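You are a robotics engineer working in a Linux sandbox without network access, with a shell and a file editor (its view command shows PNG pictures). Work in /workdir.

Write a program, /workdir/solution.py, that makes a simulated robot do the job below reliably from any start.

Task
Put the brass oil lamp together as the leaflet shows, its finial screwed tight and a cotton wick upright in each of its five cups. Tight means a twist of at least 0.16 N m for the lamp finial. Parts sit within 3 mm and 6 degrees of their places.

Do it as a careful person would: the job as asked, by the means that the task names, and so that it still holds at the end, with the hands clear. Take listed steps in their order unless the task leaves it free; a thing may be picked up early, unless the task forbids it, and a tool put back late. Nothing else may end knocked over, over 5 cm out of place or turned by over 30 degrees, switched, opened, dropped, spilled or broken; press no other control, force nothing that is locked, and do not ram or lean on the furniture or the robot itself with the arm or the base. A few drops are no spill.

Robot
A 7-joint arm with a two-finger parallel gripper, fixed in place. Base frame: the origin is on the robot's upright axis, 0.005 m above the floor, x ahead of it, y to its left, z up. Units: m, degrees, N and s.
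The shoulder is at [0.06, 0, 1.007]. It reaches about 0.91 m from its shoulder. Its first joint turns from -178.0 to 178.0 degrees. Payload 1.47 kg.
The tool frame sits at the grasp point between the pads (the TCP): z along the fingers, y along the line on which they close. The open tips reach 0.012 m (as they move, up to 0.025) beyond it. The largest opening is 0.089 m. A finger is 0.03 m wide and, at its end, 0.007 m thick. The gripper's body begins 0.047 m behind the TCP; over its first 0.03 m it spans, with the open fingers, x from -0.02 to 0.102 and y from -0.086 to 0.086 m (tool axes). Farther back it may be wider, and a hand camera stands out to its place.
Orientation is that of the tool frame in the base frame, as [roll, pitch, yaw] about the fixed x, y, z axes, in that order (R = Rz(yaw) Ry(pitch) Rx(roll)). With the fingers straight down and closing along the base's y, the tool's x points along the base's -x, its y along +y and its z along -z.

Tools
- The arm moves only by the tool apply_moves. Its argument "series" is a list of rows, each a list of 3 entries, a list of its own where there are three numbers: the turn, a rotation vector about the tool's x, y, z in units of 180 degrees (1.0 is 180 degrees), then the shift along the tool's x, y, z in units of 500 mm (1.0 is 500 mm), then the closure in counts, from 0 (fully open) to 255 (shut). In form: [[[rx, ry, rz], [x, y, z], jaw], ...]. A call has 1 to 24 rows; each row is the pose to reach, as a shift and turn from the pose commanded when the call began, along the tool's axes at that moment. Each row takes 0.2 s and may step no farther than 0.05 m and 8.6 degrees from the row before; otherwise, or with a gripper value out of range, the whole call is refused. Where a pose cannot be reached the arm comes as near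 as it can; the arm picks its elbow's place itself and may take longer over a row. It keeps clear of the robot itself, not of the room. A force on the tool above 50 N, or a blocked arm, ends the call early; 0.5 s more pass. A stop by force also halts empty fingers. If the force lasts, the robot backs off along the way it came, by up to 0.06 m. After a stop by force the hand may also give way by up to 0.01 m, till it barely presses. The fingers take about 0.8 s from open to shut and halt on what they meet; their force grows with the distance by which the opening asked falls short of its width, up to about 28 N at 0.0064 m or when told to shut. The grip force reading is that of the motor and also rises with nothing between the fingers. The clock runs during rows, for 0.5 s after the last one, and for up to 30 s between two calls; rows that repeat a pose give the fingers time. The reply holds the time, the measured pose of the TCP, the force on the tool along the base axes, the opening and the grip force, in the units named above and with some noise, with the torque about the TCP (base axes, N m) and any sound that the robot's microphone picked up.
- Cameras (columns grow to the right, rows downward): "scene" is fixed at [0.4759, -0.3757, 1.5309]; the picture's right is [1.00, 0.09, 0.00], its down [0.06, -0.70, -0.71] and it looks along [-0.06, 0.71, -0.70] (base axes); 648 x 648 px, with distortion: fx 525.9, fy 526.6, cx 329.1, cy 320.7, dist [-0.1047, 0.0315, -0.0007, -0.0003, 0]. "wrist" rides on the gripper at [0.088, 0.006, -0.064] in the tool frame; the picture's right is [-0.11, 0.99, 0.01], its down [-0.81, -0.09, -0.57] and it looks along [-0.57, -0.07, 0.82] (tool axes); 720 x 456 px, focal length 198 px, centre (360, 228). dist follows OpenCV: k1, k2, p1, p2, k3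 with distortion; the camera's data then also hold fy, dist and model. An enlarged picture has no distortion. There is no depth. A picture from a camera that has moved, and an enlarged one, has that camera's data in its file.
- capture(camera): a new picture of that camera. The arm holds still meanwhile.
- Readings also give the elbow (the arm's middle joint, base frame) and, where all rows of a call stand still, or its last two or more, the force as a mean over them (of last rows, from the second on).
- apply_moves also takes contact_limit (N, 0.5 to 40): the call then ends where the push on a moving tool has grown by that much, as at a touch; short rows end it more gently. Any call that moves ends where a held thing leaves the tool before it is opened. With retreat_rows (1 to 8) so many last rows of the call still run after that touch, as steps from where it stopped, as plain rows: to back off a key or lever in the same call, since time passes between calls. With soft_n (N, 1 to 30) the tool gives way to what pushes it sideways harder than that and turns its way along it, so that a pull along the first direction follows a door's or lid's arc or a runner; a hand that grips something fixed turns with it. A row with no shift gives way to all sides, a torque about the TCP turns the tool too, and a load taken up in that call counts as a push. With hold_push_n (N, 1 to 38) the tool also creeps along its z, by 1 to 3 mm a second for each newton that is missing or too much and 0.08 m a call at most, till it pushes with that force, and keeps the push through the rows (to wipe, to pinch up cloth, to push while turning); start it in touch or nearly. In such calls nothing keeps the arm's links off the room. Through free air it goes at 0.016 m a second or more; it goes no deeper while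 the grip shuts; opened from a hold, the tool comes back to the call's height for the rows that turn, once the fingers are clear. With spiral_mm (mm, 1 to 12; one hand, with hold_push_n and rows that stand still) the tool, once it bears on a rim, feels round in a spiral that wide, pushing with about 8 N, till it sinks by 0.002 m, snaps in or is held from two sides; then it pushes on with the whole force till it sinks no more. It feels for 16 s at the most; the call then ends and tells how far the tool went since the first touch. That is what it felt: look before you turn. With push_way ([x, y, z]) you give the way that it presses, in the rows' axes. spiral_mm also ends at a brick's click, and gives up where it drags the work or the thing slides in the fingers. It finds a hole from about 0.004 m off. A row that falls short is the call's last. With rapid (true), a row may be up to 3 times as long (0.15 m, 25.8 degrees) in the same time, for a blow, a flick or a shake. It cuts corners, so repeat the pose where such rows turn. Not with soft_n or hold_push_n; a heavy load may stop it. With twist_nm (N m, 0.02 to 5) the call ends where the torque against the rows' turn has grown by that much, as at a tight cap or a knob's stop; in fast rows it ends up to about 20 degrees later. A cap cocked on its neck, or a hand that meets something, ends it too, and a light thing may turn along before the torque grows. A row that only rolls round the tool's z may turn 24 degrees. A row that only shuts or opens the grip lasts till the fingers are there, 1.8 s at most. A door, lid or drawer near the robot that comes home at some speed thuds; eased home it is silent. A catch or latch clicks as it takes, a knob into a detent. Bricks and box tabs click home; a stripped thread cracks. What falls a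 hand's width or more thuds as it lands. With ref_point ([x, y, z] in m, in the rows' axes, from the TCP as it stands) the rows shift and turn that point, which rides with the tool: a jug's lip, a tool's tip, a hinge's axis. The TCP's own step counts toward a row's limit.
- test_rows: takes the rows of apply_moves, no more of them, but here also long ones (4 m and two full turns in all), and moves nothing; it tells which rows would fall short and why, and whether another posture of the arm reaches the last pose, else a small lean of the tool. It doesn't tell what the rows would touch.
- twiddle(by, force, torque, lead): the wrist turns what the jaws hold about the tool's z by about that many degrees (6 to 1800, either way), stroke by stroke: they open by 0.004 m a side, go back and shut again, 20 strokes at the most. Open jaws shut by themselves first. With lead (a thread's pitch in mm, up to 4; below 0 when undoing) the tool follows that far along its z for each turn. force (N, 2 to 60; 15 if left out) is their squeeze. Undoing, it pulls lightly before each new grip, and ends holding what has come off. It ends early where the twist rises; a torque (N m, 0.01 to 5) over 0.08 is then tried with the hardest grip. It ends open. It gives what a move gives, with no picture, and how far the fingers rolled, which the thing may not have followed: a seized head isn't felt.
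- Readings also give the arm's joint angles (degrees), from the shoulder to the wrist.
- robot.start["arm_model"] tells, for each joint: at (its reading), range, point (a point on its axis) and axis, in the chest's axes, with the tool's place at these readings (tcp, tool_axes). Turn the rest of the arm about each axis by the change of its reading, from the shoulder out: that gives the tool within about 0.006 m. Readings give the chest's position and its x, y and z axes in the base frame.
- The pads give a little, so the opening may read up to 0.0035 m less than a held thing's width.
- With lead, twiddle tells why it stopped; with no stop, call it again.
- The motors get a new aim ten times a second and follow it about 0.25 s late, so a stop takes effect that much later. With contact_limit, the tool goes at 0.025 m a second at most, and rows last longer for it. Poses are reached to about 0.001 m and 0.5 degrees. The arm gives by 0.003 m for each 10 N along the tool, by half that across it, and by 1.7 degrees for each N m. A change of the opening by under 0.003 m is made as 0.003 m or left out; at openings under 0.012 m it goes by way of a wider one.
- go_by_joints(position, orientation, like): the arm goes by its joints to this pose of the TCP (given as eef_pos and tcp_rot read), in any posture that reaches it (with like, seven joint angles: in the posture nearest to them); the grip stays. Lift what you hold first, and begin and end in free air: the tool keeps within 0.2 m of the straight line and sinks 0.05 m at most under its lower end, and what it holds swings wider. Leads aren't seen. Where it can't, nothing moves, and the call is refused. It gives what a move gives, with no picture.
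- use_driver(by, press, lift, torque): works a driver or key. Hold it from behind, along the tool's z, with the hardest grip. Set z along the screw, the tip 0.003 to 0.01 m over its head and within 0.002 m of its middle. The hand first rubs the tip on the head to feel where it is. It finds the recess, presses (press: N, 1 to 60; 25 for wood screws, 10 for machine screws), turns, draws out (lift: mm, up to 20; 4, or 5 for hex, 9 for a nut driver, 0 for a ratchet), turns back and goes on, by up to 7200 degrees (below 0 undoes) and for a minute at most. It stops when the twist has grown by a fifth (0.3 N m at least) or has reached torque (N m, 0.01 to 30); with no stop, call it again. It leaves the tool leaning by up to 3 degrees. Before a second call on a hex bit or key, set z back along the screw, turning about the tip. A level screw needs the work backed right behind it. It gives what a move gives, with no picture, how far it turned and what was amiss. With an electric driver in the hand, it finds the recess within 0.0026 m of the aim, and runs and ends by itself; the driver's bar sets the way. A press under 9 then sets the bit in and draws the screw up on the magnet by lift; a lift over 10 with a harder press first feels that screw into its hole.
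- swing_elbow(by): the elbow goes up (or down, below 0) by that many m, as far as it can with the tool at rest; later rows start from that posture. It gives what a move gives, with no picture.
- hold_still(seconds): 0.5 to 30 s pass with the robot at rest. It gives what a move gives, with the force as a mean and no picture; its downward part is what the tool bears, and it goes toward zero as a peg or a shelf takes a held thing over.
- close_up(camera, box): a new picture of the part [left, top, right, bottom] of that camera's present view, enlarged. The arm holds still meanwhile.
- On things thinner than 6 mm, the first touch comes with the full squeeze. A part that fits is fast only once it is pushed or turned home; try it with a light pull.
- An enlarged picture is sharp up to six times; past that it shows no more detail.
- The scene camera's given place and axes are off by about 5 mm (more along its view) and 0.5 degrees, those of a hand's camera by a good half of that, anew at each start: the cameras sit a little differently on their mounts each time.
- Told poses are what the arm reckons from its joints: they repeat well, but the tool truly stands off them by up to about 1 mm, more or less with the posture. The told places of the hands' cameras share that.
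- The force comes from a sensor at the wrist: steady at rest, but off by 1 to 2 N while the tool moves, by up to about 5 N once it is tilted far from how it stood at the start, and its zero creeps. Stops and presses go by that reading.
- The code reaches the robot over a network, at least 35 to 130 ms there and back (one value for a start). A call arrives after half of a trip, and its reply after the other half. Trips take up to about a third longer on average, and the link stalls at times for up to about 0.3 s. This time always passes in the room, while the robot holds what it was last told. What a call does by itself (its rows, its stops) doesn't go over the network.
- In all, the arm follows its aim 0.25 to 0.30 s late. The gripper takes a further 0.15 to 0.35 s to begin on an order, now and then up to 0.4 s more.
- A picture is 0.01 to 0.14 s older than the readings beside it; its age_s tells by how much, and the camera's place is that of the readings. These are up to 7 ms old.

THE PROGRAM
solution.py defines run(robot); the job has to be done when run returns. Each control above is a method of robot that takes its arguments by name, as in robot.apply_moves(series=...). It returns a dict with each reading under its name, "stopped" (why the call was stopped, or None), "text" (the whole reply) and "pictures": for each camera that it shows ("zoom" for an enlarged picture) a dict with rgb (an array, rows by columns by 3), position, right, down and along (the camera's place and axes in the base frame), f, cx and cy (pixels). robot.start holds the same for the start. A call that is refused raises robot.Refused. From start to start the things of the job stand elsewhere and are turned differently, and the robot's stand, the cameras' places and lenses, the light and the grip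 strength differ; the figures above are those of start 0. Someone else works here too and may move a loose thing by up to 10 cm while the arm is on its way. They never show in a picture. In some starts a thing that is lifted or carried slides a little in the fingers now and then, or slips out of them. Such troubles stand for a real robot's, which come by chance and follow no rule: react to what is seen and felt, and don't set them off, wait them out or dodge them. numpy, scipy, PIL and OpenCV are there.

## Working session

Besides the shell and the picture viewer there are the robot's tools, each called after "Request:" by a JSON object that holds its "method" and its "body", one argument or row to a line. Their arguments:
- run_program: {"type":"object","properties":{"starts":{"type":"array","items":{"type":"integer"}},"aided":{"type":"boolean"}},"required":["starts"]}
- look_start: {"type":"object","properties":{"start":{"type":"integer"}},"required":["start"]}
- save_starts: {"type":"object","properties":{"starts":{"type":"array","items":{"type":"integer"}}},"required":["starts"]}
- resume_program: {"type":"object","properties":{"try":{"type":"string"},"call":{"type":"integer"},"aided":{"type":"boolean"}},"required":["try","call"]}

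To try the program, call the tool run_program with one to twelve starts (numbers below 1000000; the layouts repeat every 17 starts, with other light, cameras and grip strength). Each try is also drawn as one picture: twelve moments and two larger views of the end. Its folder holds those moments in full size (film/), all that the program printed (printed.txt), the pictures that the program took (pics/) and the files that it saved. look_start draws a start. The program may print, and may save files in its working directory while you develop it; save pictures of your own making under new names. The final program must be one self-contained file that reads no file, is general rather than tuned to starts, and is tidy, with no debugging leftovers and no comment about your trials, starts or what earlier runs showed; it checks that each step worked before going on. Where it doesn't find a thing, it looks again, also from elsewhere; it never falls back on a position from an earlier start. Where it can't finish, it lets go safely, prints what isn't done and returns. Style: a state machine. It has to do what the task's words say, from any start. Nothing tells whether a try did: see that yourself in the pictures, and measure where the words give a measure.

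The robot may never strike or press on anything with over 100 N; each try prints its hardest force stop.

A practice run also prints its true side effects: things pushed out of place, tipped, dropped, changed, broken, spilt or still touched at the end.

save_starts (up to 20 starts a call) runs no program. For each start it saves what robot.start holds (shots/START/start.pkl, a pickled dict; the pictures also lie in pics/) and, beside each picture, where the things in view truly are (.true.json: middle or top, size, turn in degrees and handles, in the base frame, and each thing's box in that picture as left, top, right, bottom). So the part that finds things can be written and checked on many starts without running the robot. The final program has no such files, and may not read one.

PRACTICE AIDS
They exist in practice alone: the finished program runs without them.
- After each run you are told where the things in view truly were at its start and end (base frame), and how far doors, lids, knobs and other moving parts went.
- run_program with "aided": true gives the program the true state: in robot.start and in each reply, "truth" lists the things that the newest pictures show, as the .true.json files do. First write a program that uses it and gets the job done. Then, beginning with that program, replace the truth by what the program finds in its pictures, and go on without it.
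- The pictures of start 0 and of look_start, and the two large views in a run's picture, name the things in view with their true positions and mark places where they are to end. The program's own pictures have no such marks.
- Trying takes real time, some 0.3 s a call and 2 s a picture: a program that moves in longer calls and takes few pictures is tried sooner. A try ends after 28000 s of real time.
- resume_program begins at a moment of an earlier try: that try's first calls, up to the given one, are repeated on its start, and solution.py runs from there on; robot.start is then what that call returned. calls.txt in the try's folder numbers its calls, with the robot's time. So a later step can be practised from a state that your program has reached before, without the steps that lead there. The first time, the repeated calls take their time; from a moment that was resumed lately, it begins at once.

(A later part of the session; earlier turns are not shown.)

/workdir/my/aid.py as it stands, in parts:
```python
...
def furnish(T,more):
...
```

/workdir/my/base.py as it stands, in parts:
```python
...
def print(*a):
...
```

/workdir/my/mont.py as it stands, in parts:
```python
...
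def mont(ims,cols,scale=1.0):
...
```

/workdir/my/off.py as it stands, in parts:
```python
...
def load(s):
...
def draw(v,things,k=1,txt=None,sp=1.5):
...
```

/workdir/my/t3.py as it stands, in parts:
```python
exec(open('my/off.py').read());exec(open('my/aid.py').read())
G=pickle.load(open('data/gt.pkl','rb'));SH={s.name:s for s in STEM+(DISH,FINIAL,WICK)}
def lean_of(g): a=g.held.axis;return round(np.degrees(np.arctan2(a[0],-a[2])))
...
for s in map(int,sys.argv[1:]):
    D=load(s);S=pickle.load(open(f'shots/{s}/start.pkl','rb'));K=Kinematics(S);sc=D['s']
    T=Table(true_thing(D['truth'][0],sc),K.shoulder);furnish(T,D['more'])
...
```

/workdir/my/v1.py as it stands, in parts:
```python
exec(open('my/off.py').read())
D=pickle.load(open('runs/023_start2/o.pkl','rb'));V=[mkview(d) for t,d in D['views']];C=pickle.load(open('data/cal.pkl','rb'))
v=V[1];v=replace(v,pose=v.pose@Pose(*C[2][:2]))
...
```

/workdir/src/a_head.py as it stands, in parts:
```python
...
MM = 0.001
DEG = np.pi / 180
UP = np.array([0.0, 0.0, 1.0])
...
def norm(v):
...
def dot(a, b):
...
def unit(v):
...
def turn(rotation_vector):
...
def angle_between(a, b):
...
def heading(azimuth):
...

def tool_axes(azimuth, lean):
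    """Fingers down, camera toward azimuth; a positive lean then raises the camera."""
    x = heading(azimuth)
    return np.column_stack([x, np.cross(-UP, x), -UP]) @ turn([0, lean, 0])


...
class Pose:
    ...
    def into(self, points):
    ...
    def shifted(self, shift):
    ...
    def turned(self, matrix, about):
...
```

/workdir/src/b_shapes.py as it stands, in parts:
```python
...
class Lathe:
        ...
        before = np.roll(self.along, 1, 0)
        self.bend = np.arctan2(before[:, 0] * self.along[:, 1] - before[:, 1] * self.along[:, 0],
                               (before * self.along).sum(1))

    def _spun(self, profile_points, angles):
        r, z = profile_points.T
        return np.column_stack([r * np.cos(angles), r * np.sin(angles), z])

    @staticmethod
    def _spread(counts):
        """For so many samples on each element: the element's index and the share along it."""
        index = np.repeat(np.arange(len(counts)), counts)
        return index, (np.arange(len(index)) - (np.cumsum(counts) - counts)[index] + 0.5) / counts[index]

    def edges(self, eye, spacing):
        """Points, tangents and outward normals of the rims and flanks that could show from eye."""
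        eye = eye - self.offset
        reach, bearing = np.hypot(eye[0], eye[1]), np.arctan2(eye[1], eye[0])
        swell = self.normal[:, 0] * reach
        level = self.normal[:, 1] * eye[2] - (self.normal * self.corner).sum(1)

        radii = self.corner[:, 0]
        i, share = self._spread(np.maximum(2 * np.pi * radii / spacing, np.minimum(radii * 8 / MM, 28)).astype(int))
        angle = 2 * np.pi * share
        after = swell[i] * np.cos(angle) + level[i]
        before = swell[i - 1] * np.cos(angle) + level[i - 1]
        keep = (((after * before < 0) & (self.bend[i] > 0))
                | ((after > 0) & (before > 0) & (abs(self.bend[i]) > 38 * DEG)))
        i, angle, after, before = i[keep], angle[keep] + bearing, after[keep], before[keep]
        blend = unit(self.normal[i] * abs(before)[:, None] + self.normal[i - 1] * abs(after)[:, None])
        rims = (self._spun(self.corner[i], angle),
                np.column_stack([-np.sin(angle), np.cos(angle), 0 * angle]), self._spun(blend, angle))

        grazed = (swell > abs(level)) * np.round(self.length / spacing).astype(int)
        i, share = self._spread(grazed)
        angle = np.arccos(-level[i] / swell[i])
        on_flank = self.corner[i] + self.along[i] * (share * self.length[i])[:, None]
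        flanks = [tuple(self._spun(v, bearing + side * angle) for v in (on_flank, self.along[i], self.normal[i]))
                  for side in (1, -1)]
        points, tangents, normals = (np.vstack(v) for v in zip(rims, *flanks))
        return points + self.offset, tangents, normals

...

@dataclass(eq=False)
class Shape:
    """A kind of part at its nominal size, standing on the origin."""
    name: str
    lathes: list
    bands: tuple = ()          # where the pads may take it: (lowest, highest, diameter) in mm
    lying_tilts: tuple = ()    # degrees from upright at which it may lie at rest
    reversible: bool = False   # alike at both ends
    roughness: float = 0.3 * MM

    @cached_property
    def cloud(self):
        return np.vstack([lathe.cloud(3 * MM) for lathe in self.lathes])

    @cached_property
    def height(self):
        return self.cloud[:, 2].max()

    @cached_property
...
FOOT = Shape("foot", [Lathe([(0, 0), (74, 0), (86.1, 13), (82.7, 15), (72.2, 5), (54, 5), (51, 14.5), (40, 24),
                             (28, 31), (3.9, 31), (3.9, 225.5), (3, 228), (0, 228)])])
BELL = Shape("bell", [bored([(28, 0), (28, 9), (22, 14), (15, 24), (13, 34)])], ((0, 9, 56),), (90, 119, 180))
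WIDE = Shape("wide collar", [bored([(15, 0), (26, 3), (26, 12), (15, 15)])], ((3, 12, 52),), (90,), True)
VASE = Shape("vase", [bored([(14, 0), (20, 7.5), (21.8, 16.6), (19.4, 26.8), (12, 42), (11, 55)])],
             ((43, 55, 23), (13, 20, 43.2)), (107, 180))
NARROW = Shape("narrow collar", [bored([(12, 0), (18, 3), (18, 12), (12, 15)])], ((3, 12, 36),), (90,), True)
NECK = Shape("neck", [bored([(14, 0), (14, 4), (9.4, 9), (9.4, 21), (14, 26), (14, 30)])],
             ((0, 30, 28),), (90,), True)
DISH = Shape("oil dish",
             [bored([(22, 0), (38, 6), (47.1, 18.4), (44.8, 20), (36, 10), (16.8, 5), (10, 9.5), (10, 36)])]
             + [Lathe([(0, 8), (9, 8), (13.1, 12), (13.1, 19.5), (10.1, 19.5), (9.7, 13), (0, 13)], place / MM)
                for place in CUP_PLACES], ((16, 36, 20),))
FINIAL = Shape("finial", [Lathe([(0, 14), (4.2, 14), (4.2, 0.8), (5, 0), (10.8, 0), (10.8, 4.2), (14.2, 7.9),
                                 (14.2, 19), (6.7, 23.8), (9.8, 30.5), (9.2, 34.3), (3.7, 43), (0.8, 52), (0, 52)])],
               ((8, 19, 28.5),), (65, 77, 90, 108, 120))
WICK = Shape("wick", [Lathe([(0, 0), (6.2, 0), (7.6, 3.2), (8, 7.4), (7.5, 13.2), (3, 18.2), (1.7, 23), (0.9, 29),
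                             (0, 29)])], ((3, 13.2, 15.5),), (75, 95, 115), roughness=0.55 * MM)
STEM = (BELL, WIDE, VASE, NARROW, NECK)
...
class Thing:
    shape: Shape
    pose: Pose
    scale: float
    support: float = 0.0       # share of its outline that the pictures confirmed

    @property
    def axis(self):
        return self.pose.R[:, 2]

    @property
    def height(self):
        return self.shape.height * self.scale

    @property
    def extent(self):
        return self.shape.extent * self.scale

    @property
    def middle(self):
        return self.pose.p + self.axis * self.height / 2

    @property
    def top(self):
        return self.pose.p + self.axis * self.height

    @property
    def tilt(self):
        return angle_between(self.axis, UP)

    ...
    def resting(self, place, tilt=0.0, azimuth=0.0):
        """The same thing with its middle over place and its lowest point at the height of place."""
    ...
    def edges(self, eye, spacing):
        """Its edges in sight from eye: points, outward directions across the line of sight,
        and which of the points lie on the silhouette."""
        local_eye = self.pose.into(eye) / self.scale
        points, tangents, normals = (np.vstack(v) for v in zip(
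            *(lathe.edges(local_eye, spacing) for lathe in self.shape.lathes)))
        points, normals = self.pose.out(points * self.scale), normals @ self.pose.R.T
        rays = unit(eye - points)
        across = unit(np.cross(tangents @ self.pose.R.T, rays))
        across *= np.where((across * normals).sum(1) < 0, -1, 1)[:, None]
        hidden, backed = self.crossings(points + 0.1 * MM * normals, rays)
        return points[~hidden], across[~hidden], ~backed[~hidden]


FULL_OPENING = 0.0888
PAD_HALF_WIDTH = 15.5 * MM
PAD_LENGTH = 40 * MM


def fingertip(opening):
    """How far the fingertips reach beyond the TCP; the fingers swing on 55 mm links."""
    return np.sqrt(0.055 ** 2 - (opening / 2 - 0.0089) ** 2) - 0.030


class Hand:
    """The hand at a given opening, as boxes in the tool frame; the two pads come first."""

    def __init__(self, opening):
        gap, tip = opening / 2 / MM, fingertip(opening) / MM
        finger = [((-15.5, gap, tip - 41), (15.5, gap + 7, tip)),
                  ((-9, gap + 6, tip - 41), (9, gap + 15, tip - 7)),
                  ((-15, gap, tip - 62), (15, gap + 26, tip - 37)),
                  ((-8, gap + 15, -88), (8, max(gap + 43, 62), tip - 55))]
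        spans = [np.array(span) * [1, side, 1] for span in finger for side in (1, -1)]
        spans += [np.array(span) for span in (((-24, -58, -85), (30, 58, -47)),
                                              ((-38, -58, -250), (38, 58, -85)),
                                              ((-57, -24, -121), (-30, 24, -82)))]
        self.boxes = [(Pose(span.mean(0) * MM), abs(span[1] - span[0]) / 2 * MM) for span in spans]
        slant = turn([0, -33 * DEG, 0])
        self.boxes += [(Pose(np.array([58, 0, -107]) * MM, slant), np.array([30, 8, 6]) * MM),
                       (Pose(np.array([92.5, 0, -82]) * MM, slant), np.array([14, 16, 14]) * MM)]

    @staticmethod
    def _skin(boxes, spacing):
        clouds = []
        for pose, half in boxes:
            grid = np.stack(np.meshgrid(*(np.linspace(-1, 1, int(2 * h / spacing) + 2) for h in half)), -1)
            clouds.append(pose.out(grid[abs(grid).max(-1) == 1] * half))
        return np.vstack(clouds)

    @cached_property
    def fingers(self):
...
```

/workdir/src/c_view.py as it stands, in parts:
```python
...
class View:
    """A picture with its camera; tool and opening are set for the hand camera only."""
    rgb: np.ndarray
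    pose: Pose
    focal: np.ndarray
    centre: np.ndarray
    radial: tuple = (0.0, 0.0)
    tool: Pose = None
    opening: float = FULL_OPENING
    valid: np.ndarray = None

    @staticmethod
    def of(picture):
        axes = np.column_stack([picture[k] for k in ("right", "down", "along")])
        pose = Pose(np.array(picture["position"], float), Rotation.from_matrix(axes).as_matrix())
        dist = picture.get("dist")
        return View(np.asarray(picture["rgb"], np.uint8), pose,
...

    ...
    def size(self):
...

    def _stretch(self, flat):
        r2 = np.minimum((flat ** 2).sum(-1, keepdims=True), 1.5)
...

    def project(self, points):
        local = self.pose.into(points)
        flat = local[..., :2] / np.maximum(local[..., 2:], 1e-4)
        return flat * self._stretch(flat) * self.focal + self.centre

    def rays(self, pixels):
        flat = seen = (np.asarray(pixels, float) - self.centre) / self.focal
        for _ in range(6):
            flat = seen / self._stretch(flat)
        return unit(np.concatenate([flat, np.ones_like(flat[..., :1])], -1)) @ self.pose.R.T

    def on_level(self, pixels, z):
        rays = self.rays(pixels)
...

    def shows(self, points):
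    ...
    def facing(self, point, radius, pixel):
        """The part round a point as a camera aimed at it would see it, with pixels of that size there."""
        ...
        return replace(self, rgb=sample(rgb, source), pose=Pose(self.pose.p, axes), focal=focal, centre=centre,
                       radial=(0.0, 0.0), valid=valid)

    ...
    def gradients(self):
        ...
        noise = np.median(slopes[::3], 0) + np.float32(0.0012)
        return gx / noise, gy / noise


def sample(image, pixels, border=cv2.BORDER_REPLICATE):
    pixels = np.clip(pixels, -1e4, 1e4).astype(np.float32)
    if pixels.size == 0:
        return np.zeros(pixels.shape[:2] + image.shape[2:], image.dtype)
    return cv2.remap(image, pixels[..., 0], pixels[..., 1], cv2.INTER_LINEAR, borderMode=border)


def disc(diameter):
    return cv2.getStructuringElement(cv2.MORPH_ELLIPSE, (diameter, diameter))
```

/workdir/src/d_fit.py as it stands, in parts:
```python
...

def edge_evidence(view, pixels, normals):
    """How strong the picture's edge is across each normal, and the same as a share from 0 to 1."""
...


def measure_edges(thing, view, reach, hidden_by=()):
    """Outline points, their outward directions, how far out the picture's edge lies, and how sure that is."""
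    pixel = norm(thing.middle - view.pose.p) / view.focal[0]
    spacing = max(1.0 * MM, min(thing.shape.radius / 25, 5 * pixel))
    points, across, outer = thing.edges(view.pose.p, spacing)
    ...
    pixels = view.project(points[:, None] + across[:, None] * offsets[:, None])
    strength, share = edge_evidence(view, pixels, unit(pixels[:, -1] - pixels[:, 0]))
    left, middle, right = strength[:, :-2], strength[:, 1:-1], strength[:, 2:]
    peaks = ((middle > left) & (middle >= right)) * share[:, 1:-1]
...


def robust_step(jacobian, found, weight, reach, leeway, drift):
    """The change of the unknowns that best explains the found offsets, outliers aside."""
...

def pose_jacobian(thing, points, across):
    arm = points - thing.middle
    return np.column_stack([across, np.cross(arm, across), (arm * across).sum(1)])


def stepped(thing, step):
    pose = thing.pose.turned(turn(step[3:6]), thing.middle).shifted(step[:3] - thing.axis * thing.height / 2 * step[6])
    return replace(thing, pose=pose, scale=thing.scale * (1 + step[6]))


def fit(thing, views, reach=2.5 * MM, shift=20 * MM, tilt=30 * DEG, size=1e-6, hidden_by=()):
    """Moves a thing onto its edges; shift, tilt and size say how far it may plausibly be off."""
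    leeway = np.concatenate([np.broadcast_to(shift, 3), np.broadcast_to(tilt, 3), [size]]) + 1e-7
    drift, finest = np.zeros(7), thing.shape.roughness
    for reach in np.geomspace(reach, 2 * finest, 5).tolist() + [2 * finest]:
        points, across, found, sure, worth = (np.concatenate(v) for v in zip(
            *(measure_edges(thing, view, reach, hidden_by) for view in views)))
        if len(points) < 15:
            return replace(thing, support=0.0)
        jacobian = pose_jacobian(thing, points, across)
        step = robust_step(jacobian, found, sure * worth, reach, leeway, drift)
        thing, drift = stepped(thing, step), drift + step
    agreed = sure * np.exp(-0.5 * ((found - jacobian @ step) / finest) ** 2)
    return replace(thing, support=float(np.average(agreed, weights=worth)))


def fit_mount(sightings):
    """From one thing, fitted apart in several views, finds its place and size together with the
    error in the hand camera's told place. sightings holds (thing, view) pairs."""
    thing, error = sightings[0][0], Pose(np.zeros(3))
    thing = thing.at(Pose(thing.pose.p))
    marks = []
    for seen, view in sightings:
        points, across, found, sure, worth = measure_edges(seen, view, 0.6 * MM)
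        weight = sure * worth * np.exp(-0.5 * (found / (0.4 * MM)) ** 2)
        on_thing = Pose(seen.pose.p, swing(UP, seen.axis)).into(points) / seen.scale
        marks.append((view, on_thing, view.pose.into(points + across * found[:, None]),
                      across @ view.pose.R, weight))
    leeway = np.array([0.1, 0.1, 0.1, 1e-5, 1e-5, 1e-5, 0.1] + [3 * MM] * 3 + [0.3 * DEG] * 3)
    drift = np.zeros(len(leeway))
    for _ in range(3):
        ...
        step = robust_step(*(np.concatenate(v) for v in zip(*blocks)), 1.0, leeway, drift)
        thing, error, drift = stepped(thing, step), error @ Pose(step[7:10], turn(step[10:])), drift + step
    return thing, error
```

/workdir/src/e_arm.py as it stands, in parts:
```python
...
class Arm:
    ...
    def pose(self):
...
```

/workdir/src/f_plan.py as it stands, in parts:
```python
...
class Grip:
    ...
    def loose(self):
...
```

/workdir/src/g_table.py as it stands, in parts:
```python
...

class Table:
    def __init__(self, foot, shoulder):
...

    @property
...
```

View /workdir/my/a.png

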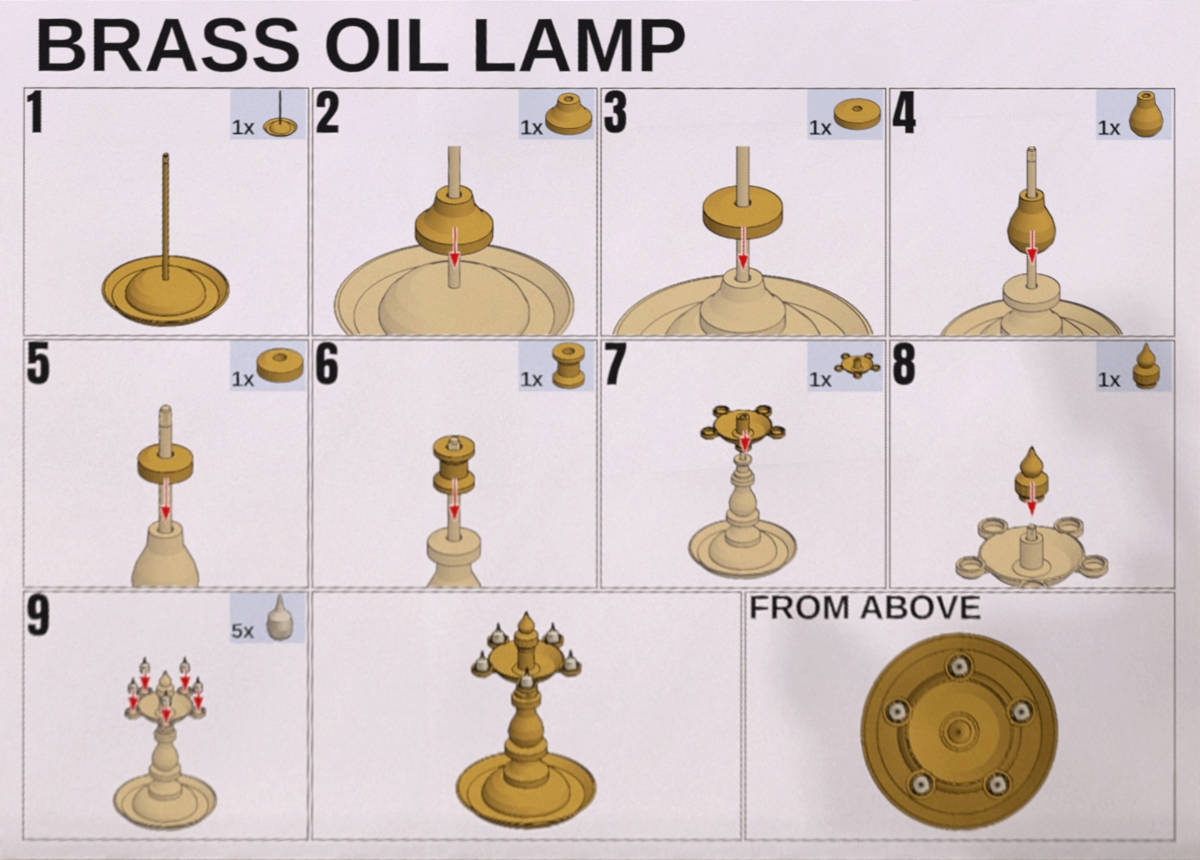

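```bash
cd /workdir && python3 - <<'E'
def sub(f,a,b,n=1):
    s=open(f).read();assert s.count(a)>=1,(f,a);open(f,'w').write(s.replace(a,b))
B='src/b_shapes.py'
sub(B,"    lying_tilts: tuple = ()    # degrees from upright at which it may lie at rest\n","    tilts: tuple = (0,)        # degrees from upright at which it is likely to rest\n")
sub(B,"    roughness: float = 0.3 * MM\n","    roughness: float = 0.3 * MM\n    pale: bool = False\n")
sub(B,", ((0, 9, 56),), (90, 119, 180))",", ((0, 9, 56),))")
sub(B,"((3, 12, 52),), (90,), True)","((3, 12, 52),), reversible=True)")
sub(B,"(13, 20, 43.2)), (107, 180))","(13, 20, 43.2)))")
sub(B,"((3, 12, 36),), (90,), True)","((3, 12, 36),), reversible=True)")
sub(B,"((0, 30, 28),), (90,), True)","((0, 30, 28),), reversible=True)")
sub(B,"(65, 77, 90, 108, 120))","(0, 85, 105))")
sub(B,"(75, 95, 115), roughness=0.55 * MM)","(0, 100), roughness=0.55 * MM, pale=True)")
sub(B,'''    @property
    def middle(self):
        return self.pose.p + self.axis * self.height / 2
''','''    @property
    def radius(self):
        return self.shape.radius * self.scale

    @property
    def roughness(self):
        return self.shape.roughness

    @property
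    def pale(self):
        return self.shape.pale

    @property
    def middle(self):
        return self.pose.p + self.axis * self.height / 2
''')
sub(B,'''        return points[~hidden], across[~hidden], ~backed[~hidden]
''','''        return points[~hidden], across[~hidden], ~backed[~hidden]

    def swelling(self, points, across):
        """How far edge points move across as it grows."""
        return dot(points - self.middle, across)[:, None]

    def grown(self, growth):
        return replace(self, pose=self.pose.shifted(-self.axis * self.height / 2 * growth[0]),
                       scale=self.scale * (1 + growth[0]))


@dataclass(frozen=True, eq=False)
class Slab:
    """A flat rectangle: the top of a board, or the leaflet. It is fitted to pictures like a Thing."""
    pose: Pose
    half: np.ndarray
    ruling: tuple = ()         # printed lines as (x, y, x, y), in shares of half
    pale: bool = False
    support: float = 0.0
    roughness = 1.2 * MM
    RIM = ((-1, -1, 1, -1), (1, -1, 1, 1), (1, 1, -1, 1), (-1, 1, -1, -1))

    @property
    def middle(self):
        return self.pose.p

    @property
    def radius(self):
        return norm(self.half)

    def points(self, shares):
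        return self.pose.p + (np.asarray(shares) * self.half) @ self.pose.R[:, :2].T

    @property
    def corners(self):
        return self.points(np.array(self.RIM)[:, :2])

    @cached_property
    def cloud(self):
        grid = np.meshgrid(*(np.linspace(-1, 1, int(h / (2 * MM)) + 2) for h in self.half))
        return self.points(np.dstack(grid).reshape(-1, 2))

    def at(self, pose):
        return replace(self, pose=pose)

    def inset(self, points):
        return (self.half - abs(self.pose.into(points)[..., :2])).min(-1)

    def crossings(self, points, rays):
        run = -self.pose.into(points)[:, 2] / (rays @ self.pose.R[:, 2] + 1e-12)
        hit = self.inset(points + run[:, None] * rays) > 0
        return hit & (run > 0), hit & (run < 0)

    def edges(self, eye, spacing):
        ends = self.points(np.reshape(self.RIM + self.ruling, (-1, 2, 2)))
        lines = ends[:, 1] - ends[:, 0]
        i, share = spread((norm(lines) / spacing).astype(int))
        points = ends[i, 0] + share[:, None] * lines[i]
        return points, unit(np.cross(lines[i], eye - points)), i < len(self.RIM)

    def swelling(self, points, across):
        return (self.pose.into(points) * (across @ self.pose.R))[:, :2]

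    def grown(self, growth):
        return replace(self, half=self.half * (1 + growth))
''')
s=open(B).read();a=s.index("    @staticmethod\n    def _spread");b=s.index("    def edges(self, eye, spacing):")
s=s[:a]+s[b:];s=s.replace("self._spread(","spread(");open(B,'w').write(s)
sub('src/a_head.py','''def tool_axes(''','''def spread(counts):
    """For so many samples on each element: the element's index and the share along it."""
    index = np.repeat(np.arange(len(counts)), counts)
    return index, (np.arange(len(index)) - (np.cumsum(counts) - counts)[index] + 0.5) / counts[index]


def ring(centre, radius):
    return np.array([centre + radius * heading(azimuth) for azimuth in np.arange(0, 360, 30) * DEG])


def tool_axes(''')
G='src/g_table.py';s=open(G).read();a=s.index("@dataclass");b=s.index("class Table");open(G,'w').write(s[:a]+s[b:])
F='src/d_fit.py'
sub(F,"thing.shape.radius / 25","thing.radius / 25")
s=open(F).read();a=s.index("def pose_jacobian");b=s.index("def fit_mount")
s=s[:a]+'''def pose_jacobian(thing, points, across):
    return np.hstack([across, np.cross(points - thing.middle, across), thing.swelling(points, across)])


def stepped(thing, step):
    return thing.at(thing.pose.turned(turn(step[3:6]), thing.middle).shifted(step[:3])).grown(step[6:])


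def fit(thing, views, reach=2.5 * MM, shift=20 * MM, tilt=30 * DEG, size=0.0, hidden_by=()):
    """Moves a thing onto its edges; shift, tilt and size say how far it may plausibly be off."""
    drift, finest = 0.0, thing.roughness
    for reach in np.geomspace(reach, 2 * finest, 5).tolist() + [2 * finest]:
        points, across, found, sure, worth = (np.concatenate(v) for v in zip(
            *(measure_edges(thing, view, reach, hidden_by) for view in views)))
        if len(points) < 15:
            return replace(thing, support=0.0)
        jacobian = pose_jacobian(thing, points, across)
        leeway = np.full(jacobian.shape[1], size)
        leeway[:3], leeway[3:6] = shift, tilt
        step = robust_step(jacobian, found, sure * worth, reach, leeway + 1e-7, drift)
        thing, drift = stepped(thing, step), drift + step
    agreed = sure * np.exp(-0.5 * ((found - jacobian @ step) / finest) ** 2)
    return replace(thing, support=float(np.average(agreed, weights=worth)))


def sweep(thing, views, span, step, lifts=(0.0,)):
    """Shifts a thing over a level grid to where its outline and colour agree best with the pictures."""
    ticks = np.arange(-span, span + step / 2, step)
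    shifts = np.stack(np.meshgrid(ticks, ticks, lifts), -1).reshape(-1, 3)
    body, outline, warmth = thing.cloud[::len(thing.cloud) // 17], 0.0, 0.0
    for view in views:
        points, across, outer = thing.edges(view.pose.p, thing.radius / 5)
        normals = view.project(points + MM * across) - view.project(points)
        way = np.round(np.arctan2(normals[:, 1], normals[:, 0]) / np.pi * View.WAYS).astype(np.int32) % View.WAYS
        worth = np.where(outer, 1.0, 0.5).astype(np.float32)
        maps = view.edge_maps(round(0.6 * step * view.focal[0] / norm(thing.middle - view.pose.p)))
        outline += maps.ravel()[view.cells(points, shifts) * View.WAYS + way] @ worth / worth.sum() / 255 / len(views)
        warmth += view.warmth.ravel()[view.cells(body, shifts)].mean(1) / len(views)
    score = outline * np.minimum(1.3 * (1 - warmth if thing.pale else warmth), 1)
    return replace(thing, pose=thing.pose.shifted(shifts[score.argmax()]), support=float(score.max()))


def likeliest(things, count=None):
    ranked = sorted(things, key=lambda thing: -thing.support)
    return ranked[:count] if count else ranked[0]


'''+s[b:]
s=s.replace("stepped(thing, step), error @","stepped(thing, step[:7]), error @")
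open(F,'w').write(s)
C='src/c_view.py'
sub(C,"    valid: np.ndarray = None\n","    valid: np.ndarray = None\n    WAYS = 8                   # directions into which edges are sorted\n")
sub(C,'''        return gx / noise, gy / noise
''','''        return gx / noise, gy / noise

    @cached_property
    def warmth(self):
        """From 0 where the picture is pale like cotton or paper to 1 where it is like brass or wood."""
        red, _, blue = cv2.split(cv2.blur(self.rgb, (3, 3)).astype(np.float32))
        return np.clip(((red - blue) / (red + blue + 8) - 0.14 + 0.003 * np.maximum(red - 210, 0)) / 0.1, 0, 1)

    @cached_property
    def _edge_maps(self):
        ways = np.arange(self.WAYS, dtype=np.float32) * np.float32(np.pi / self.WAYS)
        maps = np.dstack([255 * edge_evidence(*self.gradients, np.cos(way), np.sin(way))[1] for way in ways])
        return {0: maps.astype(np.uint8)}

    def edge_maps(self, tolerance):
        """For each pixel and direction, how clear an edge there is within so many pixels (0 to 255)."""
        if tolerance not in self._edge_maps:
            near, far = (cv2.dilate(self._edge_maps[0], disc(2 * k + 1)) for k in ((tolerance + 1) // 2, tolerance + 1))
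            self._edge_maps[tolerance] = np.pad((near // 2 + far // 2)[1:-1, 1:-1], ((1, 1), (1, 1), (0, 0)))
        return self._edge_maps[tolerance]

    def cells(self, points, shifts):
        """The flat index of the pixel on which each point falls after each shift."""
        x, y, z = (np.add.outer(shift, point, dtype=np.float32) for shift, point in zip(
            self.lens_matrix @ self.pose.R.T @ shifts.T, self.lens_matrix @ self.pose.into(points).T))
        z = np.maximum(z, 1e-3)
        column, row = (np.clip(v / z + 0.5, 0, int(size) - 1).astype(np.int32) for v, size in zip((x, y), self.size))
        return row * int(self.size[0]) + column


def edge_evidence(gx, gy, nx, ny):
    """How strong an edge the slopes gx, gy show across the normal nx, ny, and the same as a share from 0 to 1."""
    strength, stray = (np.sqrt(np.einsum("...i,...i", v, v)) for v in (gx * nx + gy * ny, gy * nx - gx * ny))
    aligned = np.maximum(strength - 1.5 * stray, 0) ** 2
    return strength, aligned / (aligned + 9)
''')
s=open(F).read();a=s.index("def edge_evidence");b=s.index("def measure_edges");s=s[:a]+s[b:]
s=s.replace("    strength, share = edge_evidence(view, pixels, unit(pixels[:, -1] - pixels[:, 0]))\n","    normals = unit(pixels[:, -1] - pixels[:, 0]).T[..., None, None]\n    strength, share = edge_evidence(*(sample(g, pixels) for g in view.gradients), *normals)\n")
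open(F,'w').write(s)
# undistort once instead of carrying the distortion along
s=open(C).read()
a=s.index('        dist = picture.get("dist")');b=s.index("    @property\n    def size")
s=s[:a]+'''        view = View(np.asarray(picture["rgb"], np.uint8), pose,
                    np.array([picture["f"], picture.get("fy") or picture["f"]], float),
                    np.array([picture["cx"], picture["cy"]], float) - 0.5)
        if picture.get("dist") is None:
            return view
        return replace(view, rgb=cv2.undistort(view.rgb, view.lens_matrix, np.array(picture["dist"], float)))

'''+s[b:]
a=s.index("    def _stretch");b=s.index("    def on_level")
s=s[:a]+'''    def project(self, points):
        local = self.pose.into(points)
        return local[..., :2] / np.maximum(local[..., 2:], 1e-4) * self.focal + self.centre

    def rays(self, pixels):
        flat = (np.asarray(pixels, float) - self.centre) / self.focal
        return unit(np.concatenate([flat, np.ones_like(flat[..., :1])], -1)) @ self.pose.R.T

'''+s[b:]
s=s.replace("    radial: tuple = (0.0, 0.0)\n","").replace("                       radial=(0.0, 0.0), valid=valid)","                       valid=valid)")
open(C,'w').write(s)
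E
cat > my/t6.py <<'E'
exec(open('my/off.py').read())
ims=[]
for s in range(20):
    S=pickle.load(open(f'shots/{s}/start.pkl','rb'));v=View.of(S['pictures']['scene']);t=time.time()
    c=v.on_level(v.centre,.74)
    u=sweep(Thing(FOOT,Pose(c),1.),[v],.6,.008);a=u.support
    u=likeliest(sweep(replace(u,scale=k),[v],.03,.003) for k in (.92,.96,1,1.04,1.08));b=u.support
    u=fit(u,[v],4*MM,shift=(.02,.02,0),tilt=0,size=.05)
    import json;tr=json.load(open(glob.glob(f'shots/{s}/pics/*scene*.true.json')[0]));tr=tr if isinstance(tr,list) else tr['things']
    print(s,round(a,2),round(b,2),round(u.support,2),(u.middle-tr[0]['centre'])*1000,round(u.scale/(tr[0]['size'][2]/.228),3),round(time.time()-t,2))
E
python3 my/t6.py
```

```text
0 0.87 0.95 0.37 [-1.19  0.97  5.12] 1.004 0.17
1 0.91 0.94 0.51 [  8.92 -12.53   5.56] 0.995 0.15
2 0.86 0.95 0.57 [-1.68 -0.37 -2.12] 1.004 0.15
3 0.95 0.95 0.37 [-4.28 -0.22 -4.56] 1.013 0.16
4 0.9 0.92 0.3 [-0.66 -0.43  1.88] 0.982 0.13
5 0.91 0.88 0.37 [ 7.17 -8.62 -8.56] 0.99 0.13
6 0.81 0.9 0.35 [-6.65 -7.    5.56] 0.994 0.13
7 0.95 0.96 0.4 [ 8.44  1.42 -0.56] 1.008 0.14
8 0.96 0.89 0.4 [-2.66  0.65 -1.12] 1.0 0.12
9 0.92 0.93 0.46 [1.08 0.29 1.12] 1.005 0.12
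10 0.95 0.95 0.44 [10.97  4.65 -4.44] 1.024 0.13
11 0.96 0.95 0.4 [0.66 8.28 0.88] 1.007 0.12
12 0.95 0.92 0.44 [ 3.77 -2.77 -5.44] 1.006 0.13
13 0.95 0.93 0.47 [ 9.78  0.11 -4.44] 1.013 0.14
14 0.94 0.9 0.32 [ 2.31 19.5   3.  ] 0.984 0.14
15 0.9 0.93 0.43 [  7.87 -11.53   6.44] 1.019 0.14
16 0.81 0.88 0.42 [-0.15  0.44  7.88] 1.006 0.13
17 0.87 0.91 0.47 [-9.53  2.37  5.12] 0.991 0.13
18 0.92 0.89 0.51 [-13.3   -2.76   1.  ] 0.986 0.17
19 0.85 0.9 0.42 [-1.88 -2.06 -2.12] 1.011 0.14
```

```bash
cd /workdir && cat > src/h_find.py <<'E'
# ---------------------------------------------------------------- finding things in pictures

BOARD_HALF = np.array([0.121, 0.150])
BOARD_THICKNESS = 12 * MM
LEAFLET_HALF = np.array([0.2, 0.1433])
LEAFLET_SLOPE = 60 * DEG
LEAFLET_RULING = (*((-0.96, y, 0.96, y) for y in (0.796, 0.213, -0.372, -0.954)),
                  *((x, -0.954, x, 0.796) for x in (-0.96, -0.48, 0.96)),
                  *((x, -0.372, x, 0.796) for x in (0, 0.48)), (0.24, -0.954, 0.24, -0.372))
STEM_ICONS = ((-0.052, 0.735), (0.428, 0.735), (0.908, 0.735), (-0.532, 0.151), (-0.052, 0.151))
SURE = 0.5                     # support that leaves no doubt
LIKELY = 0.36                  # support that chance does not give


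def find_foot(guess, views, span):
    step = max(span / 50, 3 * MM)
    foot = sweep(guess, views[:1], span, step)
    foot = likeliest(sweep(replace(foot, scale=scale), views[:1], 4 * step, 3 * MM) for scale in np.arange(0.88, 1.13, 0.04))
    return fit(foot, views, 4 * MM, shift=(0.02, 0.02, 0), tilt=0, size=0.05)


def refit_board(board, views, reach=4 * MM):
    return fit(board, views, reach, shift=(0.03, 0.03, 0), tilt=(0, 0, 0.3), size=0.1)


def find_boards(table, view):
    """The boards round the foot that the table does not list yet."""
    boards = list(table.boards)
    guesses = [likeliest(sweep(Slab(Pose(place, turn(UP * yaw)), BOARD_HALF), [view], 0.17, 10 * MM)
                         for yaw in np.arange(0, 180, 6) * DEG)
               for place in ring(table.foot.pose.p + UP * BOARD_THICKNESS, 0.29)[::2]]
    for board in likeliest((refit_board(refit_board(guess, [view], 15 * MM), [view]) for guess in guesses), 6):
        wooden = sample(view.warmth, view.project(board.cloud)[None]).mean() > 0.8
        if board.support > SURE and wooden and all(other.inset(board.middle) < -0.08 for other in boards):
            boards.append(board)
    return boards[len(table.boards):]


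def blobs(view, size):
    """Pixels with edges of all directions close by, the clearest first."""
    maps = cv2.dilate(view.edge_maps(0), np.ones((size, size), np.uint8))[::2, ::2]
    clear = cv2.GaussianBlur(np.sort(maps, 2)[..., :5].mean(2), (0, 0), size / 6)
    rows, columns = np.nonzero((clear > 110) & (clear >= cv2.dilate(clear, disc(size // 2))))
    return 2 * np.column_stack([columns, rows])[np.argsort(-clear[rows, columns])]


def poses_at(thing, place, tilts):
    """A thing resting at place in every way that it can with these tilts."""
    for tilt in np.radians(tilts):
        if tilt <= np.pi / 2 or not thing.shape.reversible:
            count = 1 + int(18 * np.sin(tilt))
            for azimuth in np.arange(count) * 2 * np.pi / count:
                yield thing.resting(place, tilt, azimuth)


def rolls_of(thing):
    """The turns of a thing about its own axis that look different."""
    return [thing.at(thing.pose @ Pose(np.zeros(3), turn(UP * roll)))
            for roll in np.arange(0, 72, 8 if thing.shape is DISH else 72) * DEG]


def overlap(a, b):
    """Whether two things would take up the same space."""
    if norm(a.middle - b.middle) > a.extent + b.extent:
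        return False
    small, large = sorted((a, b), key=lambda thing: thing.extent)
    points = large.pose.into(small.cloud) / large.scale
    return np.mean(norm(points[:, :2]) < np.interp(points[:, 2], *large.shape.silhouette, 0, 0) - 1.5 * MM) > 0.1


def recognise(guesses, views, span, known, lifts=(0.0, BOARD_THICKNESS)):
    """The guess that the pictures bear out best, moved to its place."""
    swept = likeliest((sweep(guess, views, span + 0.7 * guess.radius, 3 * MM, lifts) for guess in guesses), 400)
    near = [thing for thing in known if norm(thing.middle - swept[0].middle) < thing.radius + 0.12]
    tried = swept[:3] + [guess for k, guess in enumerate(swept) if k > 2 and guess.support > 0.8 * swept[0].support
                         and sum(other.shape is guess.shape for other in swept[:k]) < 2]
    return fit(likeliest(fit(guess, views, 3 * MM, hidden_by=near) for guess in tried), views, 1.5 * MM, hidden_by=near)


def find_things(table, views, centre, radius, wanted):
    """Adds to the table's loose things what the views show within radius of centre; wanted lists the shapes."""
    wanted = list(wanted)
    seeds = [(view, place) for view in views
             for place in view.on_level(blobs(view, int(24 * MM * view.focal[0] / norm(centre - view.pose.p))),
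                                        table.z + 22 * MM)
             if norm(place - centre) < radius and all(other.shows(place[None])[0] for other in views)]
    for any_tilt, least in ((False, SURE), (True, LIKELY)):
        for view, place in seeds:
            known = table.lamp + table.loose + ([table.leaflet] if table.leaflet else [])
            around = ring(place, 7 * MM)
            if not wanted or any(np.any(thing.crossings(around, unit(view.pose.p - around)), 0).mean() > 0.5
                                 for thing in known):
                continue
            guesses = [rolled for shape in dict.fromkeys(wanted)
                       for guess in poses_at(Thing(shape, Pose(place), table.scale), place - UP * 22 * MM,
                                             range(0, 181, 18) if any_tilt and shape is not DISH else shape.tilts)
                       for rolled in rolls_of(guess)]
            thing = recognise(guesses, views, 20 * MM, known)
            TRACE(place, thing, any_tilt)
            if thing.support > least and not any(overlap(thing, other) for other in table.loose):
                table.loose.append(thing)
                wanted.remove(thing.shape)


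E
cat > my/t7.py <<'E'
exec(open('my/off.py').read());exec(open('my/aid.py').read())
G=pickle.load(open('data/gt.pkl','rb'));C=pickle.load(open('data/cal.pkl','rb'));SH={s.name:s for s in STEM+(DISH,FINIAL,WICK)}
TR=[]
def TRACE(*a): TR.append(a)
for s in map(int,sys.argv[1:]):
    D=load(s);err=Pose(*C[s][:2]);sc=C[s][3];fx=lambda V:[replace(v,pose=v.pose@err) for v in V]
    T=Table(Thing(FOOT,Pose(C[s][2]),sc),np.array([.06,0,1.]));T2=Table(T.foot,np.zeros(3));furnish(T2,D['more']);T.leaflet=T2.leaflet
    t=time.time();T.boards=find_boards(T,fx(D['V']['wide'])[0]);o=[]
    for b in T.boards:
        g=min(T2.boards,key=lambda g:norm(g.middle-b.middle));o.append((round(b.support,2),round(abs(g.inset(b.corners)).max()*1000,1)))
    print(s,'boards',np.array(o).ravel(),round(time.time()-t,1),end=' ')
    GT=[Thing(SH[n],Pose(p,R),D['s']) for n,p,R in G[s]];t=time.time();TR.clear()
    for k in (0,1):
        V=fx(D['V']['pano'][2*k:2*k+2]);W=[STEM+(FINIAL,),(DISH,)+(WICK,)*5][k];c=np.mean([g.middle for g in GT if g.shape in W],0)
        find_things(T,V,c,.3,W)
    print('t',round(time.time()-t,1),'tries',len(TR),'sup',np.array([u.support for u in T.loose]),'rej',np.array([u.support for p,u,a in TR if not any(u is x for x in T.loose)]))
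    for g in GT:
        c=[u for u in T.loose if u.shape is g.shape and norm(u.middle-g.middle)<.005]
        if not c: print('   MISS',g.shape.name,round(g.tilt/DEG),[(u.shape.name,round(u.support,2),round(u.tilt/DEG)) for p,u,a in TR if norm(p-g.middle)<.04]);continue
        a=angle_between(c[0].axis,g.axis)/DEG
        if min(a,180-a if g.shape.reversible else 999)>8: print('   TILT',g.shape.name,round(g.tilt/DEG),round(c[0].tilt/DEG),round(a),round(c[0].support,2))
    for u in T.loose:
        if not any(u.shape is g.shape and norm(u.middle-g.middle)<.005 for g in GT): print('   FALSE',u.shape.name,u.support,u.middle*1000,u.tilt/DEG)
    sys.stdout.flush()
E
export OMP_NUM_THREADS=1 OPENBLAS_NUM_THREADS=1; (python3 my/t7.py 0 1 2 3 4 5 6 7 8 > /tmp/o1 2>&1 & python3 my/t7.py 9 10 11 12 13 14 15 16 17 > /tmp/o2 2>&1; wait; cat /tmp/o1 /tmp/o2)
```

```text
0 boards [0.75 2.9  0.74 2.4 ] 0.2 t 32.5 tries 78 sup [0.53 0.6  0.56 0.55 0.57 0.47 0.66 0.68 0.71 0.5  0.47 0.42] rej [0.46 0.08 0.1  0.13 0.03 0.08 0.2  0.23 0.16 0.06 0.06 0.16 0.11 0.15 0.06 0.07 0.11 0.46 0.08 0.1  0.15 0.28 0.16 0.05 0.14 0.27 0.19 0.22 0.21 0.47 0.3  0.47 0.3
 0.42 0.31 0.22 0.17 0.16 0.2  0.18 0.18 0.16 0.13 0.19 0.12 0.07 0.16 0.3  0.3  0.3  0.3  0.29 0.42 0.22 0.31 0.17 0.16 0.23 0.23 0.28 0.23 0.15 0.11 0.16 0.18 0.15]
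   MISS wick 0 [('wick', 0.31, 4), ('wick', 0.31, 4)]
   MISS wick 0 [('wick', 0.42, 7), ('wick', 0.42, 1), ('wick', 0.42, 7)]
   FALSE wick 0.504368155451552 [624.25 381.23 743.59] 79.27013086936775
   FALSE wick 0.4170613258507823 [488.47  28.15 744.61] 6.72797795532282
1 boards [0.94 1.7  0.83 2.2 ] 0.2 t 2.7 tries 13 sup [0.62 0.69 0.62 0.62 0.68 0.77 0.63 0.78 0.81 0.74 0.74 0.78] rej [0.06]
2 boards [0.93 2.2  0.77 4.  ] 0.2 t 30.4 tries 85 sup [0.53 0.56 0.59 0.5  0.39 0.49 0.63 0.69 0.57 0.46 0.73 0.45] rej [0.39 0.49 0.48 0.05 0.37 0.05 0.11 0.18 0.1  0.08 0.13 0.16 0.11 0.2  0.14 0.39 0.48 0.12 0.21 0.2  0.1  0.01 0.2  0.21 0.13 0.25 0.12 0.15 0.1  0.46 0.45 0.46 0.45
 0.46 0.46 0.45 0.26 0.3  0.3  0.34 0.23 0.22 0.24 0.19 0.21 0.18 0.21 0.21 0.17 0.18 0.19 0.46 0.46 0.46 0.46 0.46 0.46 0.24 0.45 0.3  0.34 0.23 0.21 0.22 0.2  0.19
 0.19 0.2  0.17 0.26 0.18 0.2  0.24]
   MISS wick 0 [('wick', 0.34, 14), ('wick', 0.34, 14)]
3 boards [0.92 1.1  0.89 2.4 ] 0.2 t 5.4 tries 43 sup [0.59 0.79 0.81 0.79 0.75 0.68 0.67 0.86 0.82 0.82 0.6  0.62] rej [0.19 0.16 0.13 0.02 0.04 0.12 0.09 0.1  0.1  0.07 0.06 0.05 0.06 0.08 0.31 0.31 0.13 0.02 0.11 0.08 0.06 0.09 0.07 0.1  0.09 0.08 0.08 0.05 0.06 0.08 0.22]
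4 boards [0.94 2.5  0.82 3.2 ] 0.2 t 3.0 tries 12 sup [0.57 0.73 0.64 0.66 0.71 0.76 0.51 0.69 0.66 0.77 0.72 0.76] rej []
5 boards [0.92 3.6  0.82 1.1 ] 0.2 t 5.2 tries 45 sup [0.65 0.8  0.72 0.8  0.82 0.77 0.67 0.86 0.75 0.82 0.78 0.83] rej [0.31 0.07 0.1  0.12 0.12 0.02 0.08 0.07 0.06 0.11 0.11 0.1  0.08 0.11 0.05 0.12 0.06 0.31 0.08 0.02 0.   0.11 0.1  0.08 0.09 0.05 0.09 0.1  0.36 0.08 0.07 0.12 0.2 ]
6 boards [0.86 2.3  0.85 2.8 ] 0.2 t 11.9 tries 71 sup [0.58 0.71 0.65 0.68 0.77 0.76 0.62 0.8  0.65 0.7  0.44] rej [0.44 0.24 0.2  0.24 0.33 0.26 0.2  0.2  0.17 0.16 0.18 0.21 0.16 0.18 0.15 0.19 0.21 0.2  0.25 0.44 0.18 0.33 0.22 0.18 0.18 0.24 0.18 0.17 0.26 0.15 0.18 0.32 0.27
 0.33 0.33 0.29 0.21 0.22 0.17 0.17 0.18 0.22 0.16 0.16 0.15 0.17 0.23 0.27 0.25 0.2  0.34 0.33 0.28 0.17 0.26 0.17 0.16 0.25 0.15 0.18]
   MISS wick 0 [('wick', 0.33, 9), ('wick', 0.33, 9), ('wick', 0.33, 9), ('wick', 0.34, 11)]
7 boards [0.87 2.8  0.84 1.8 ] 0.2 t 10.4 tries 60 sup [0.74 0.69 0.61 0.76 0.73 0.49 0.65 0.77 0.84 0.53 0.53 0.55] rej [0.49 0.06 0.09 0.05 0.1  0.08 0.17 0.06 0.49 0.12 0.11 0.39 0.09 0.28 0.13 0.08 0.17 0.13 0.08 0.1  0.05 0.09 0.1  0.12 0.12 0.18 0.08 0.12 0.12 0.06 0.41 0.21 0.23
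 0.17 0.19 0.16 0.17 0.17 0.16 0.06 0.17 0.2  0.22 0.16 0.41 0.09 0.1  0.03]
   MISS wick 0 [('wick', 0.41, 4)]
8 boards [0.85 3.1  0.8  4.1 ] 0.2 t 13.6 tries 80 sup [0.68 0.64 0.75 0.63 0.61 0.47 0.63 0.83 0.78 0.69 0.84 0.4 ] rej [0.47 0.15 0.63 0.17 0.04 0.06 0.22 0.09 0.06 0.17 0.2  0.12 0.06 0.21 0.11 0.12 0.1  0.2  0.12 0.47 0.21 0.09 0.11 0.07 0.04 0.25 0.17 0.09 0.21 0.11 0.11 0.1  0.14
 0.19 0.14 0.2  0.32 0.29 0.27 0.27 0.33 0.24 0.18 0.2  0.27 0.16 0.17 0.14 0.07 0.15 0.24 0.28 0.26 0.23 0.45 0.31 0.23 0.18 0.19 0.19 0.17 0.18 0.19 0.22 0.35 0.29
 0.27 0.27]
   MISS wick 0 [('wick', 0.29, 4), ('wick', 0.31, 9), ('wick', 0.29, 4)]
   MISS wick 0 [('wick', 0.32, 15), ('wick', 0.28, 4), ('wick', 0.35, 16)]
   FALSE wick 0.39751829154164187 [598.3  353.68 745.59] 92.62039144281738
9 boards [0.9  4.5  0.87 3.4 ] 0.2 t 45.4 tries 88 sup [0.5  0.49 0.46 0.43 0.38 0.58 0.5  0.52 0.44 0.47 0.38] rej [0.4  0.49 0.46 0.44 0.38 0.14 0.13 0.11 0.12 0.11 0.12 0.1  0.11 0.35 0.38 0.47 0.44 0.38 0.09 0.03 0.09 0.11 0.09 0.17 0.27 0.24 0.18 0.2  0.16 0.11 0.08 0.09 0.16
 0.24 0.08 0.02 0.1  0.12 0.07 0.18 0.44 0.47 0.44 0.28 0.44 0.44 0.39 0.44 0.24 0.21 0.26 0.15 0.28 0.19 0.2  0.17 0.19 0.17 0.39 0.39 0.39 0.32 0.44 0.46 0.44 0.26
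 0.24 0.2  0.25 0.22 0.21 0.15 0.21 0.21 0.16 0.21 0.22]
   MISS wick 0 [('oil dish', 0.44, 0), ('oil dish', 0.39, 0), ('wick', 0.38, 23)]
   MISS finial 89 [('finial', 0.4, 91), ('finial', 0.35, 90), ('finial', 0.27, 6), ('finial', 0.24, 4)]
   FALSE wick 0.3786239908139871 [504.64 293.53 748.11] 22.601813020137346
10 boards [0.9  3.4  0.84 3.6 ] 0.2 t 3.9 tries 12 sup [0.55 0.71 0.78 0.74 0.79 0.82 0.54 0.69 0.78 0.73 0.73 0.64] rej []
11 boards [0.87 3.5  0.71 1.4 ] 0.2 t 38.4 tries 94 sup [0.6  0.55 0.59 0.62 0.58 0.62 0.69 0.6  0.58 0.65 0.44] rej [0.38 0.12 0.11 0.13 0.73 0.09 0.08 0.15 0.27 0.16 0.11 0.12 0.38 0.21 0.12 0.11 0.12 0.13 0.1  0.23 0.17 0.15 0.17 0.13 0.24 0.13 0.13 0.16 0.26 0.1  0.09 0.15 0.27
 0.11 0.11 0.13 0.26 0.15 0.17 0.15 0.07 0.21 0.16 0.1  0.13 0.15 0.14 0.14 0.32 0.32 0.32 0.33 0.31 0.44 0.06 0.04 0.03 0.03 0.08 0.03 0.02 0.04 0.03 0.45 0.07 0.45
 0.31 0.33 0.45 0.44 0.32 0.03 0.02 0.03 0.05 0.03 0.03 0.03 0.32 0.32 0.32 0.33 0.31]
   MISS finial 90 [('finial', 0.38, 88), ('finial', 0.38, 88), ('finial', 0.24, 19), ('finial', 0.26, 19)]
12 boards [0.91 2.5  0.87 2.4 ] 0.2 t 44.0 tries 79 sup [0.54 0.72 0.6  0.68 0.74 0.67 0.69 0.74 0.7  0.7  0.67] rej [0.47 0.06 0.1  0.11 0.35 0.35 0.34 0.34 0.35 0.35 0.03 0.05 0.03 0.04 0.03 0.15 0.04 0.34 0.35 0.35 0.34 0.34 0.35 0.04 0.03 0.03 0.03 0.03 0.04 0.03 0.12 0.03 0.11
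 0.1  0.04 0.12 0.35 0.35 0.34 0.34 0.35 0.35 0.03 0.05 0.03 0.04 0.03 0.15 0.04 0.34 0.35 0.35 0.34 0.34 0.35 0.04 0.03 0.03 0.03 0.03 0.04 0.03 0.12 0.03 0.11 0.1
 0.04 0.12]
   MISS oil dish 0 [('oil dish', 0.35, 0), ('oil dish', 0.34, 0), ('oil dish', 0.35, 0), ('oil dish', 0.34, 0)]
13 boards [0.84 2.2  0.79 2.7 ] 0.2 t 29.8 tries 73 sup [0.64 0.65 0.66 0.68 0.63 0.56 0.82 0.82 0.82 0.85 0.52 0.39] rej [0.32 0.41 0.07 0.08 0.03 0.01 0.07 0.1  0.09 0.08 0.06 0.32 0.4  0.02 0.05 0.01 0.1  0.07 0.06 0.09 0.04 0.04 0.08 0.1  0.05 0.39 0.39 0.39 0.39 0.39 0.39 0.21 0.03
 0.04 0.04 0.04 0.07 0.17 0.04 0.04 0.18 0.04 0.04 0.39 0.39 0.39 0.39 0.39 0.39 0.03 0.05 0.05 0.04 0.04 0.07 0.05 0.05 0.05 0.17 0.04 0.05]
14 boards [0.93 5.1  0.84 1.5 ] 0.2 t 29.4 tries 60 sup [0.57 0.57 0.66 0.68 0.56 0.67 0.71 0.7  0.77 0.76 0.49 0.45] rej [0.49 0.49 0.49 0.49 0.49 0.49 0.33 0.23 0.45 0.2  0.24 0.19 0.32 0.11 0.16 0.21 0.49 0.49 0.49 0.49 0.49 0.49 0.26 0.33 0.22 0.48 0.44 0.27 0.16 0.25 0.26 0.14 0.17
 0.11 0.17 0.21 0.35 0.18 0.15 0.18 0.49 0.17 0.35 0.22 0.14 0.19 0.35 0.27]
15 boards [0.83 2.9  0.77 3.5 ] 0.2 t 30.5 tries 78 sup [0.5  0.41 0.47 0.47 0.4  0.47 0.53 0.51 0.53 0.54 0.42 0.56] rej [0.41 0.47 0.47 0.4  0.47 0.08 0.13 0.06 0.47 0.1  0.08 0.11 0.01 0.06 0.11 0.1  0.41 0.45 0.4  0.47 0.45 0.16 0.2  0.47 0.02 0.08 0.08 0.11 0.11 0.31 0.42 0.33 0.41
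 0.41 0.31 0.37 0.18 0.25 0.18 0.35 0.24 0.18 0.17 0.27 0.16 0.16 0.16 0.31 0.42 0.42 0.42 0.33 0.42 0.56 0.3  0.33 0.37 0.25 0.32 0.18 0.23 0.16 0.2  0.27 0.16 0.31]
   MISS wick 0 [('wick', 0.37, 2), ('wick', 0.37, 2)]
   FALSE wick 0.5642572254820815 [ 506.05 -274.22  746.64] 175.44163964990676
16 boards [0.88 3.2  0.81 4.7 ] 0.2 t 5.3 tries 17 sup [0.74 0.55 0.76 0.69 0.84 0.85 0.58 0.75 0.73 0.72 0.62 0.71] rej [0.39 0.38 0.39 0.39 0.39]
17 boards [0.8  1.9  0.79 2.8 ] 0.2 t 3.9 tries 13 sup [0.62 0.8  0.83 0.75 0.8  0.72 0.62 0.82 0.87 0.89 0.67 0.59] rej [0.42]
```

```bash
cd /workdir && cat > my/v1.py <<'E'
exec(open('my/off.py').read());exec(open('my/aid.py').read())
G=pickle.load(open('data/gt.pkl','rb'));C=pickle.load(open('data/cal.pkl','rb'));SH={s.name:s for s in STEM+(DISH,FINIAL,WICK)}
ims=[]
for s,nm in ((0,'wick'),(2,'wick'),(6,'wick'),(8,'wick'),(9,'finial'),(12,'oil dish')):
    D=load(s);err=Pose(*C[s][:2]);fx=lambda V:[replace(v,pose=v.pose@err) for v in V]
    GT=[Thing(SH[n],Pose(p,R),D['s']) for n,p,R in G[s]]
    g=min((g for g in GT if g.shape.name==nm and (g.tilt<.1 or nm!='wick')),key=lambda g:g.pose.p[2]);k=0 if nm=='finial' else 2
    for v in fx(D['V']['pano'][k:k+2]+D['V'][GT.index(g)+1][:1]):
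        w=v.facing(g.middle,g.extent*1.6,g.extent*1.6/120);u=fit(g,[v],tilt=.05,shift=(.01,.01,.001))
        ims.append(draw(w,[u],1,round(u.support,2),3))
        e=replace(v,rgb=np.dstack([v.edge_maps(0).max(2)]*3)).facing(g.middle,g.extent*1.6,g.extent*1.6/120);ims.append(e.rgb)
cv2.imwrite('my/a.png',mont(ims,6))
E
python3 my/v1.py
```

```text
(no output)
```

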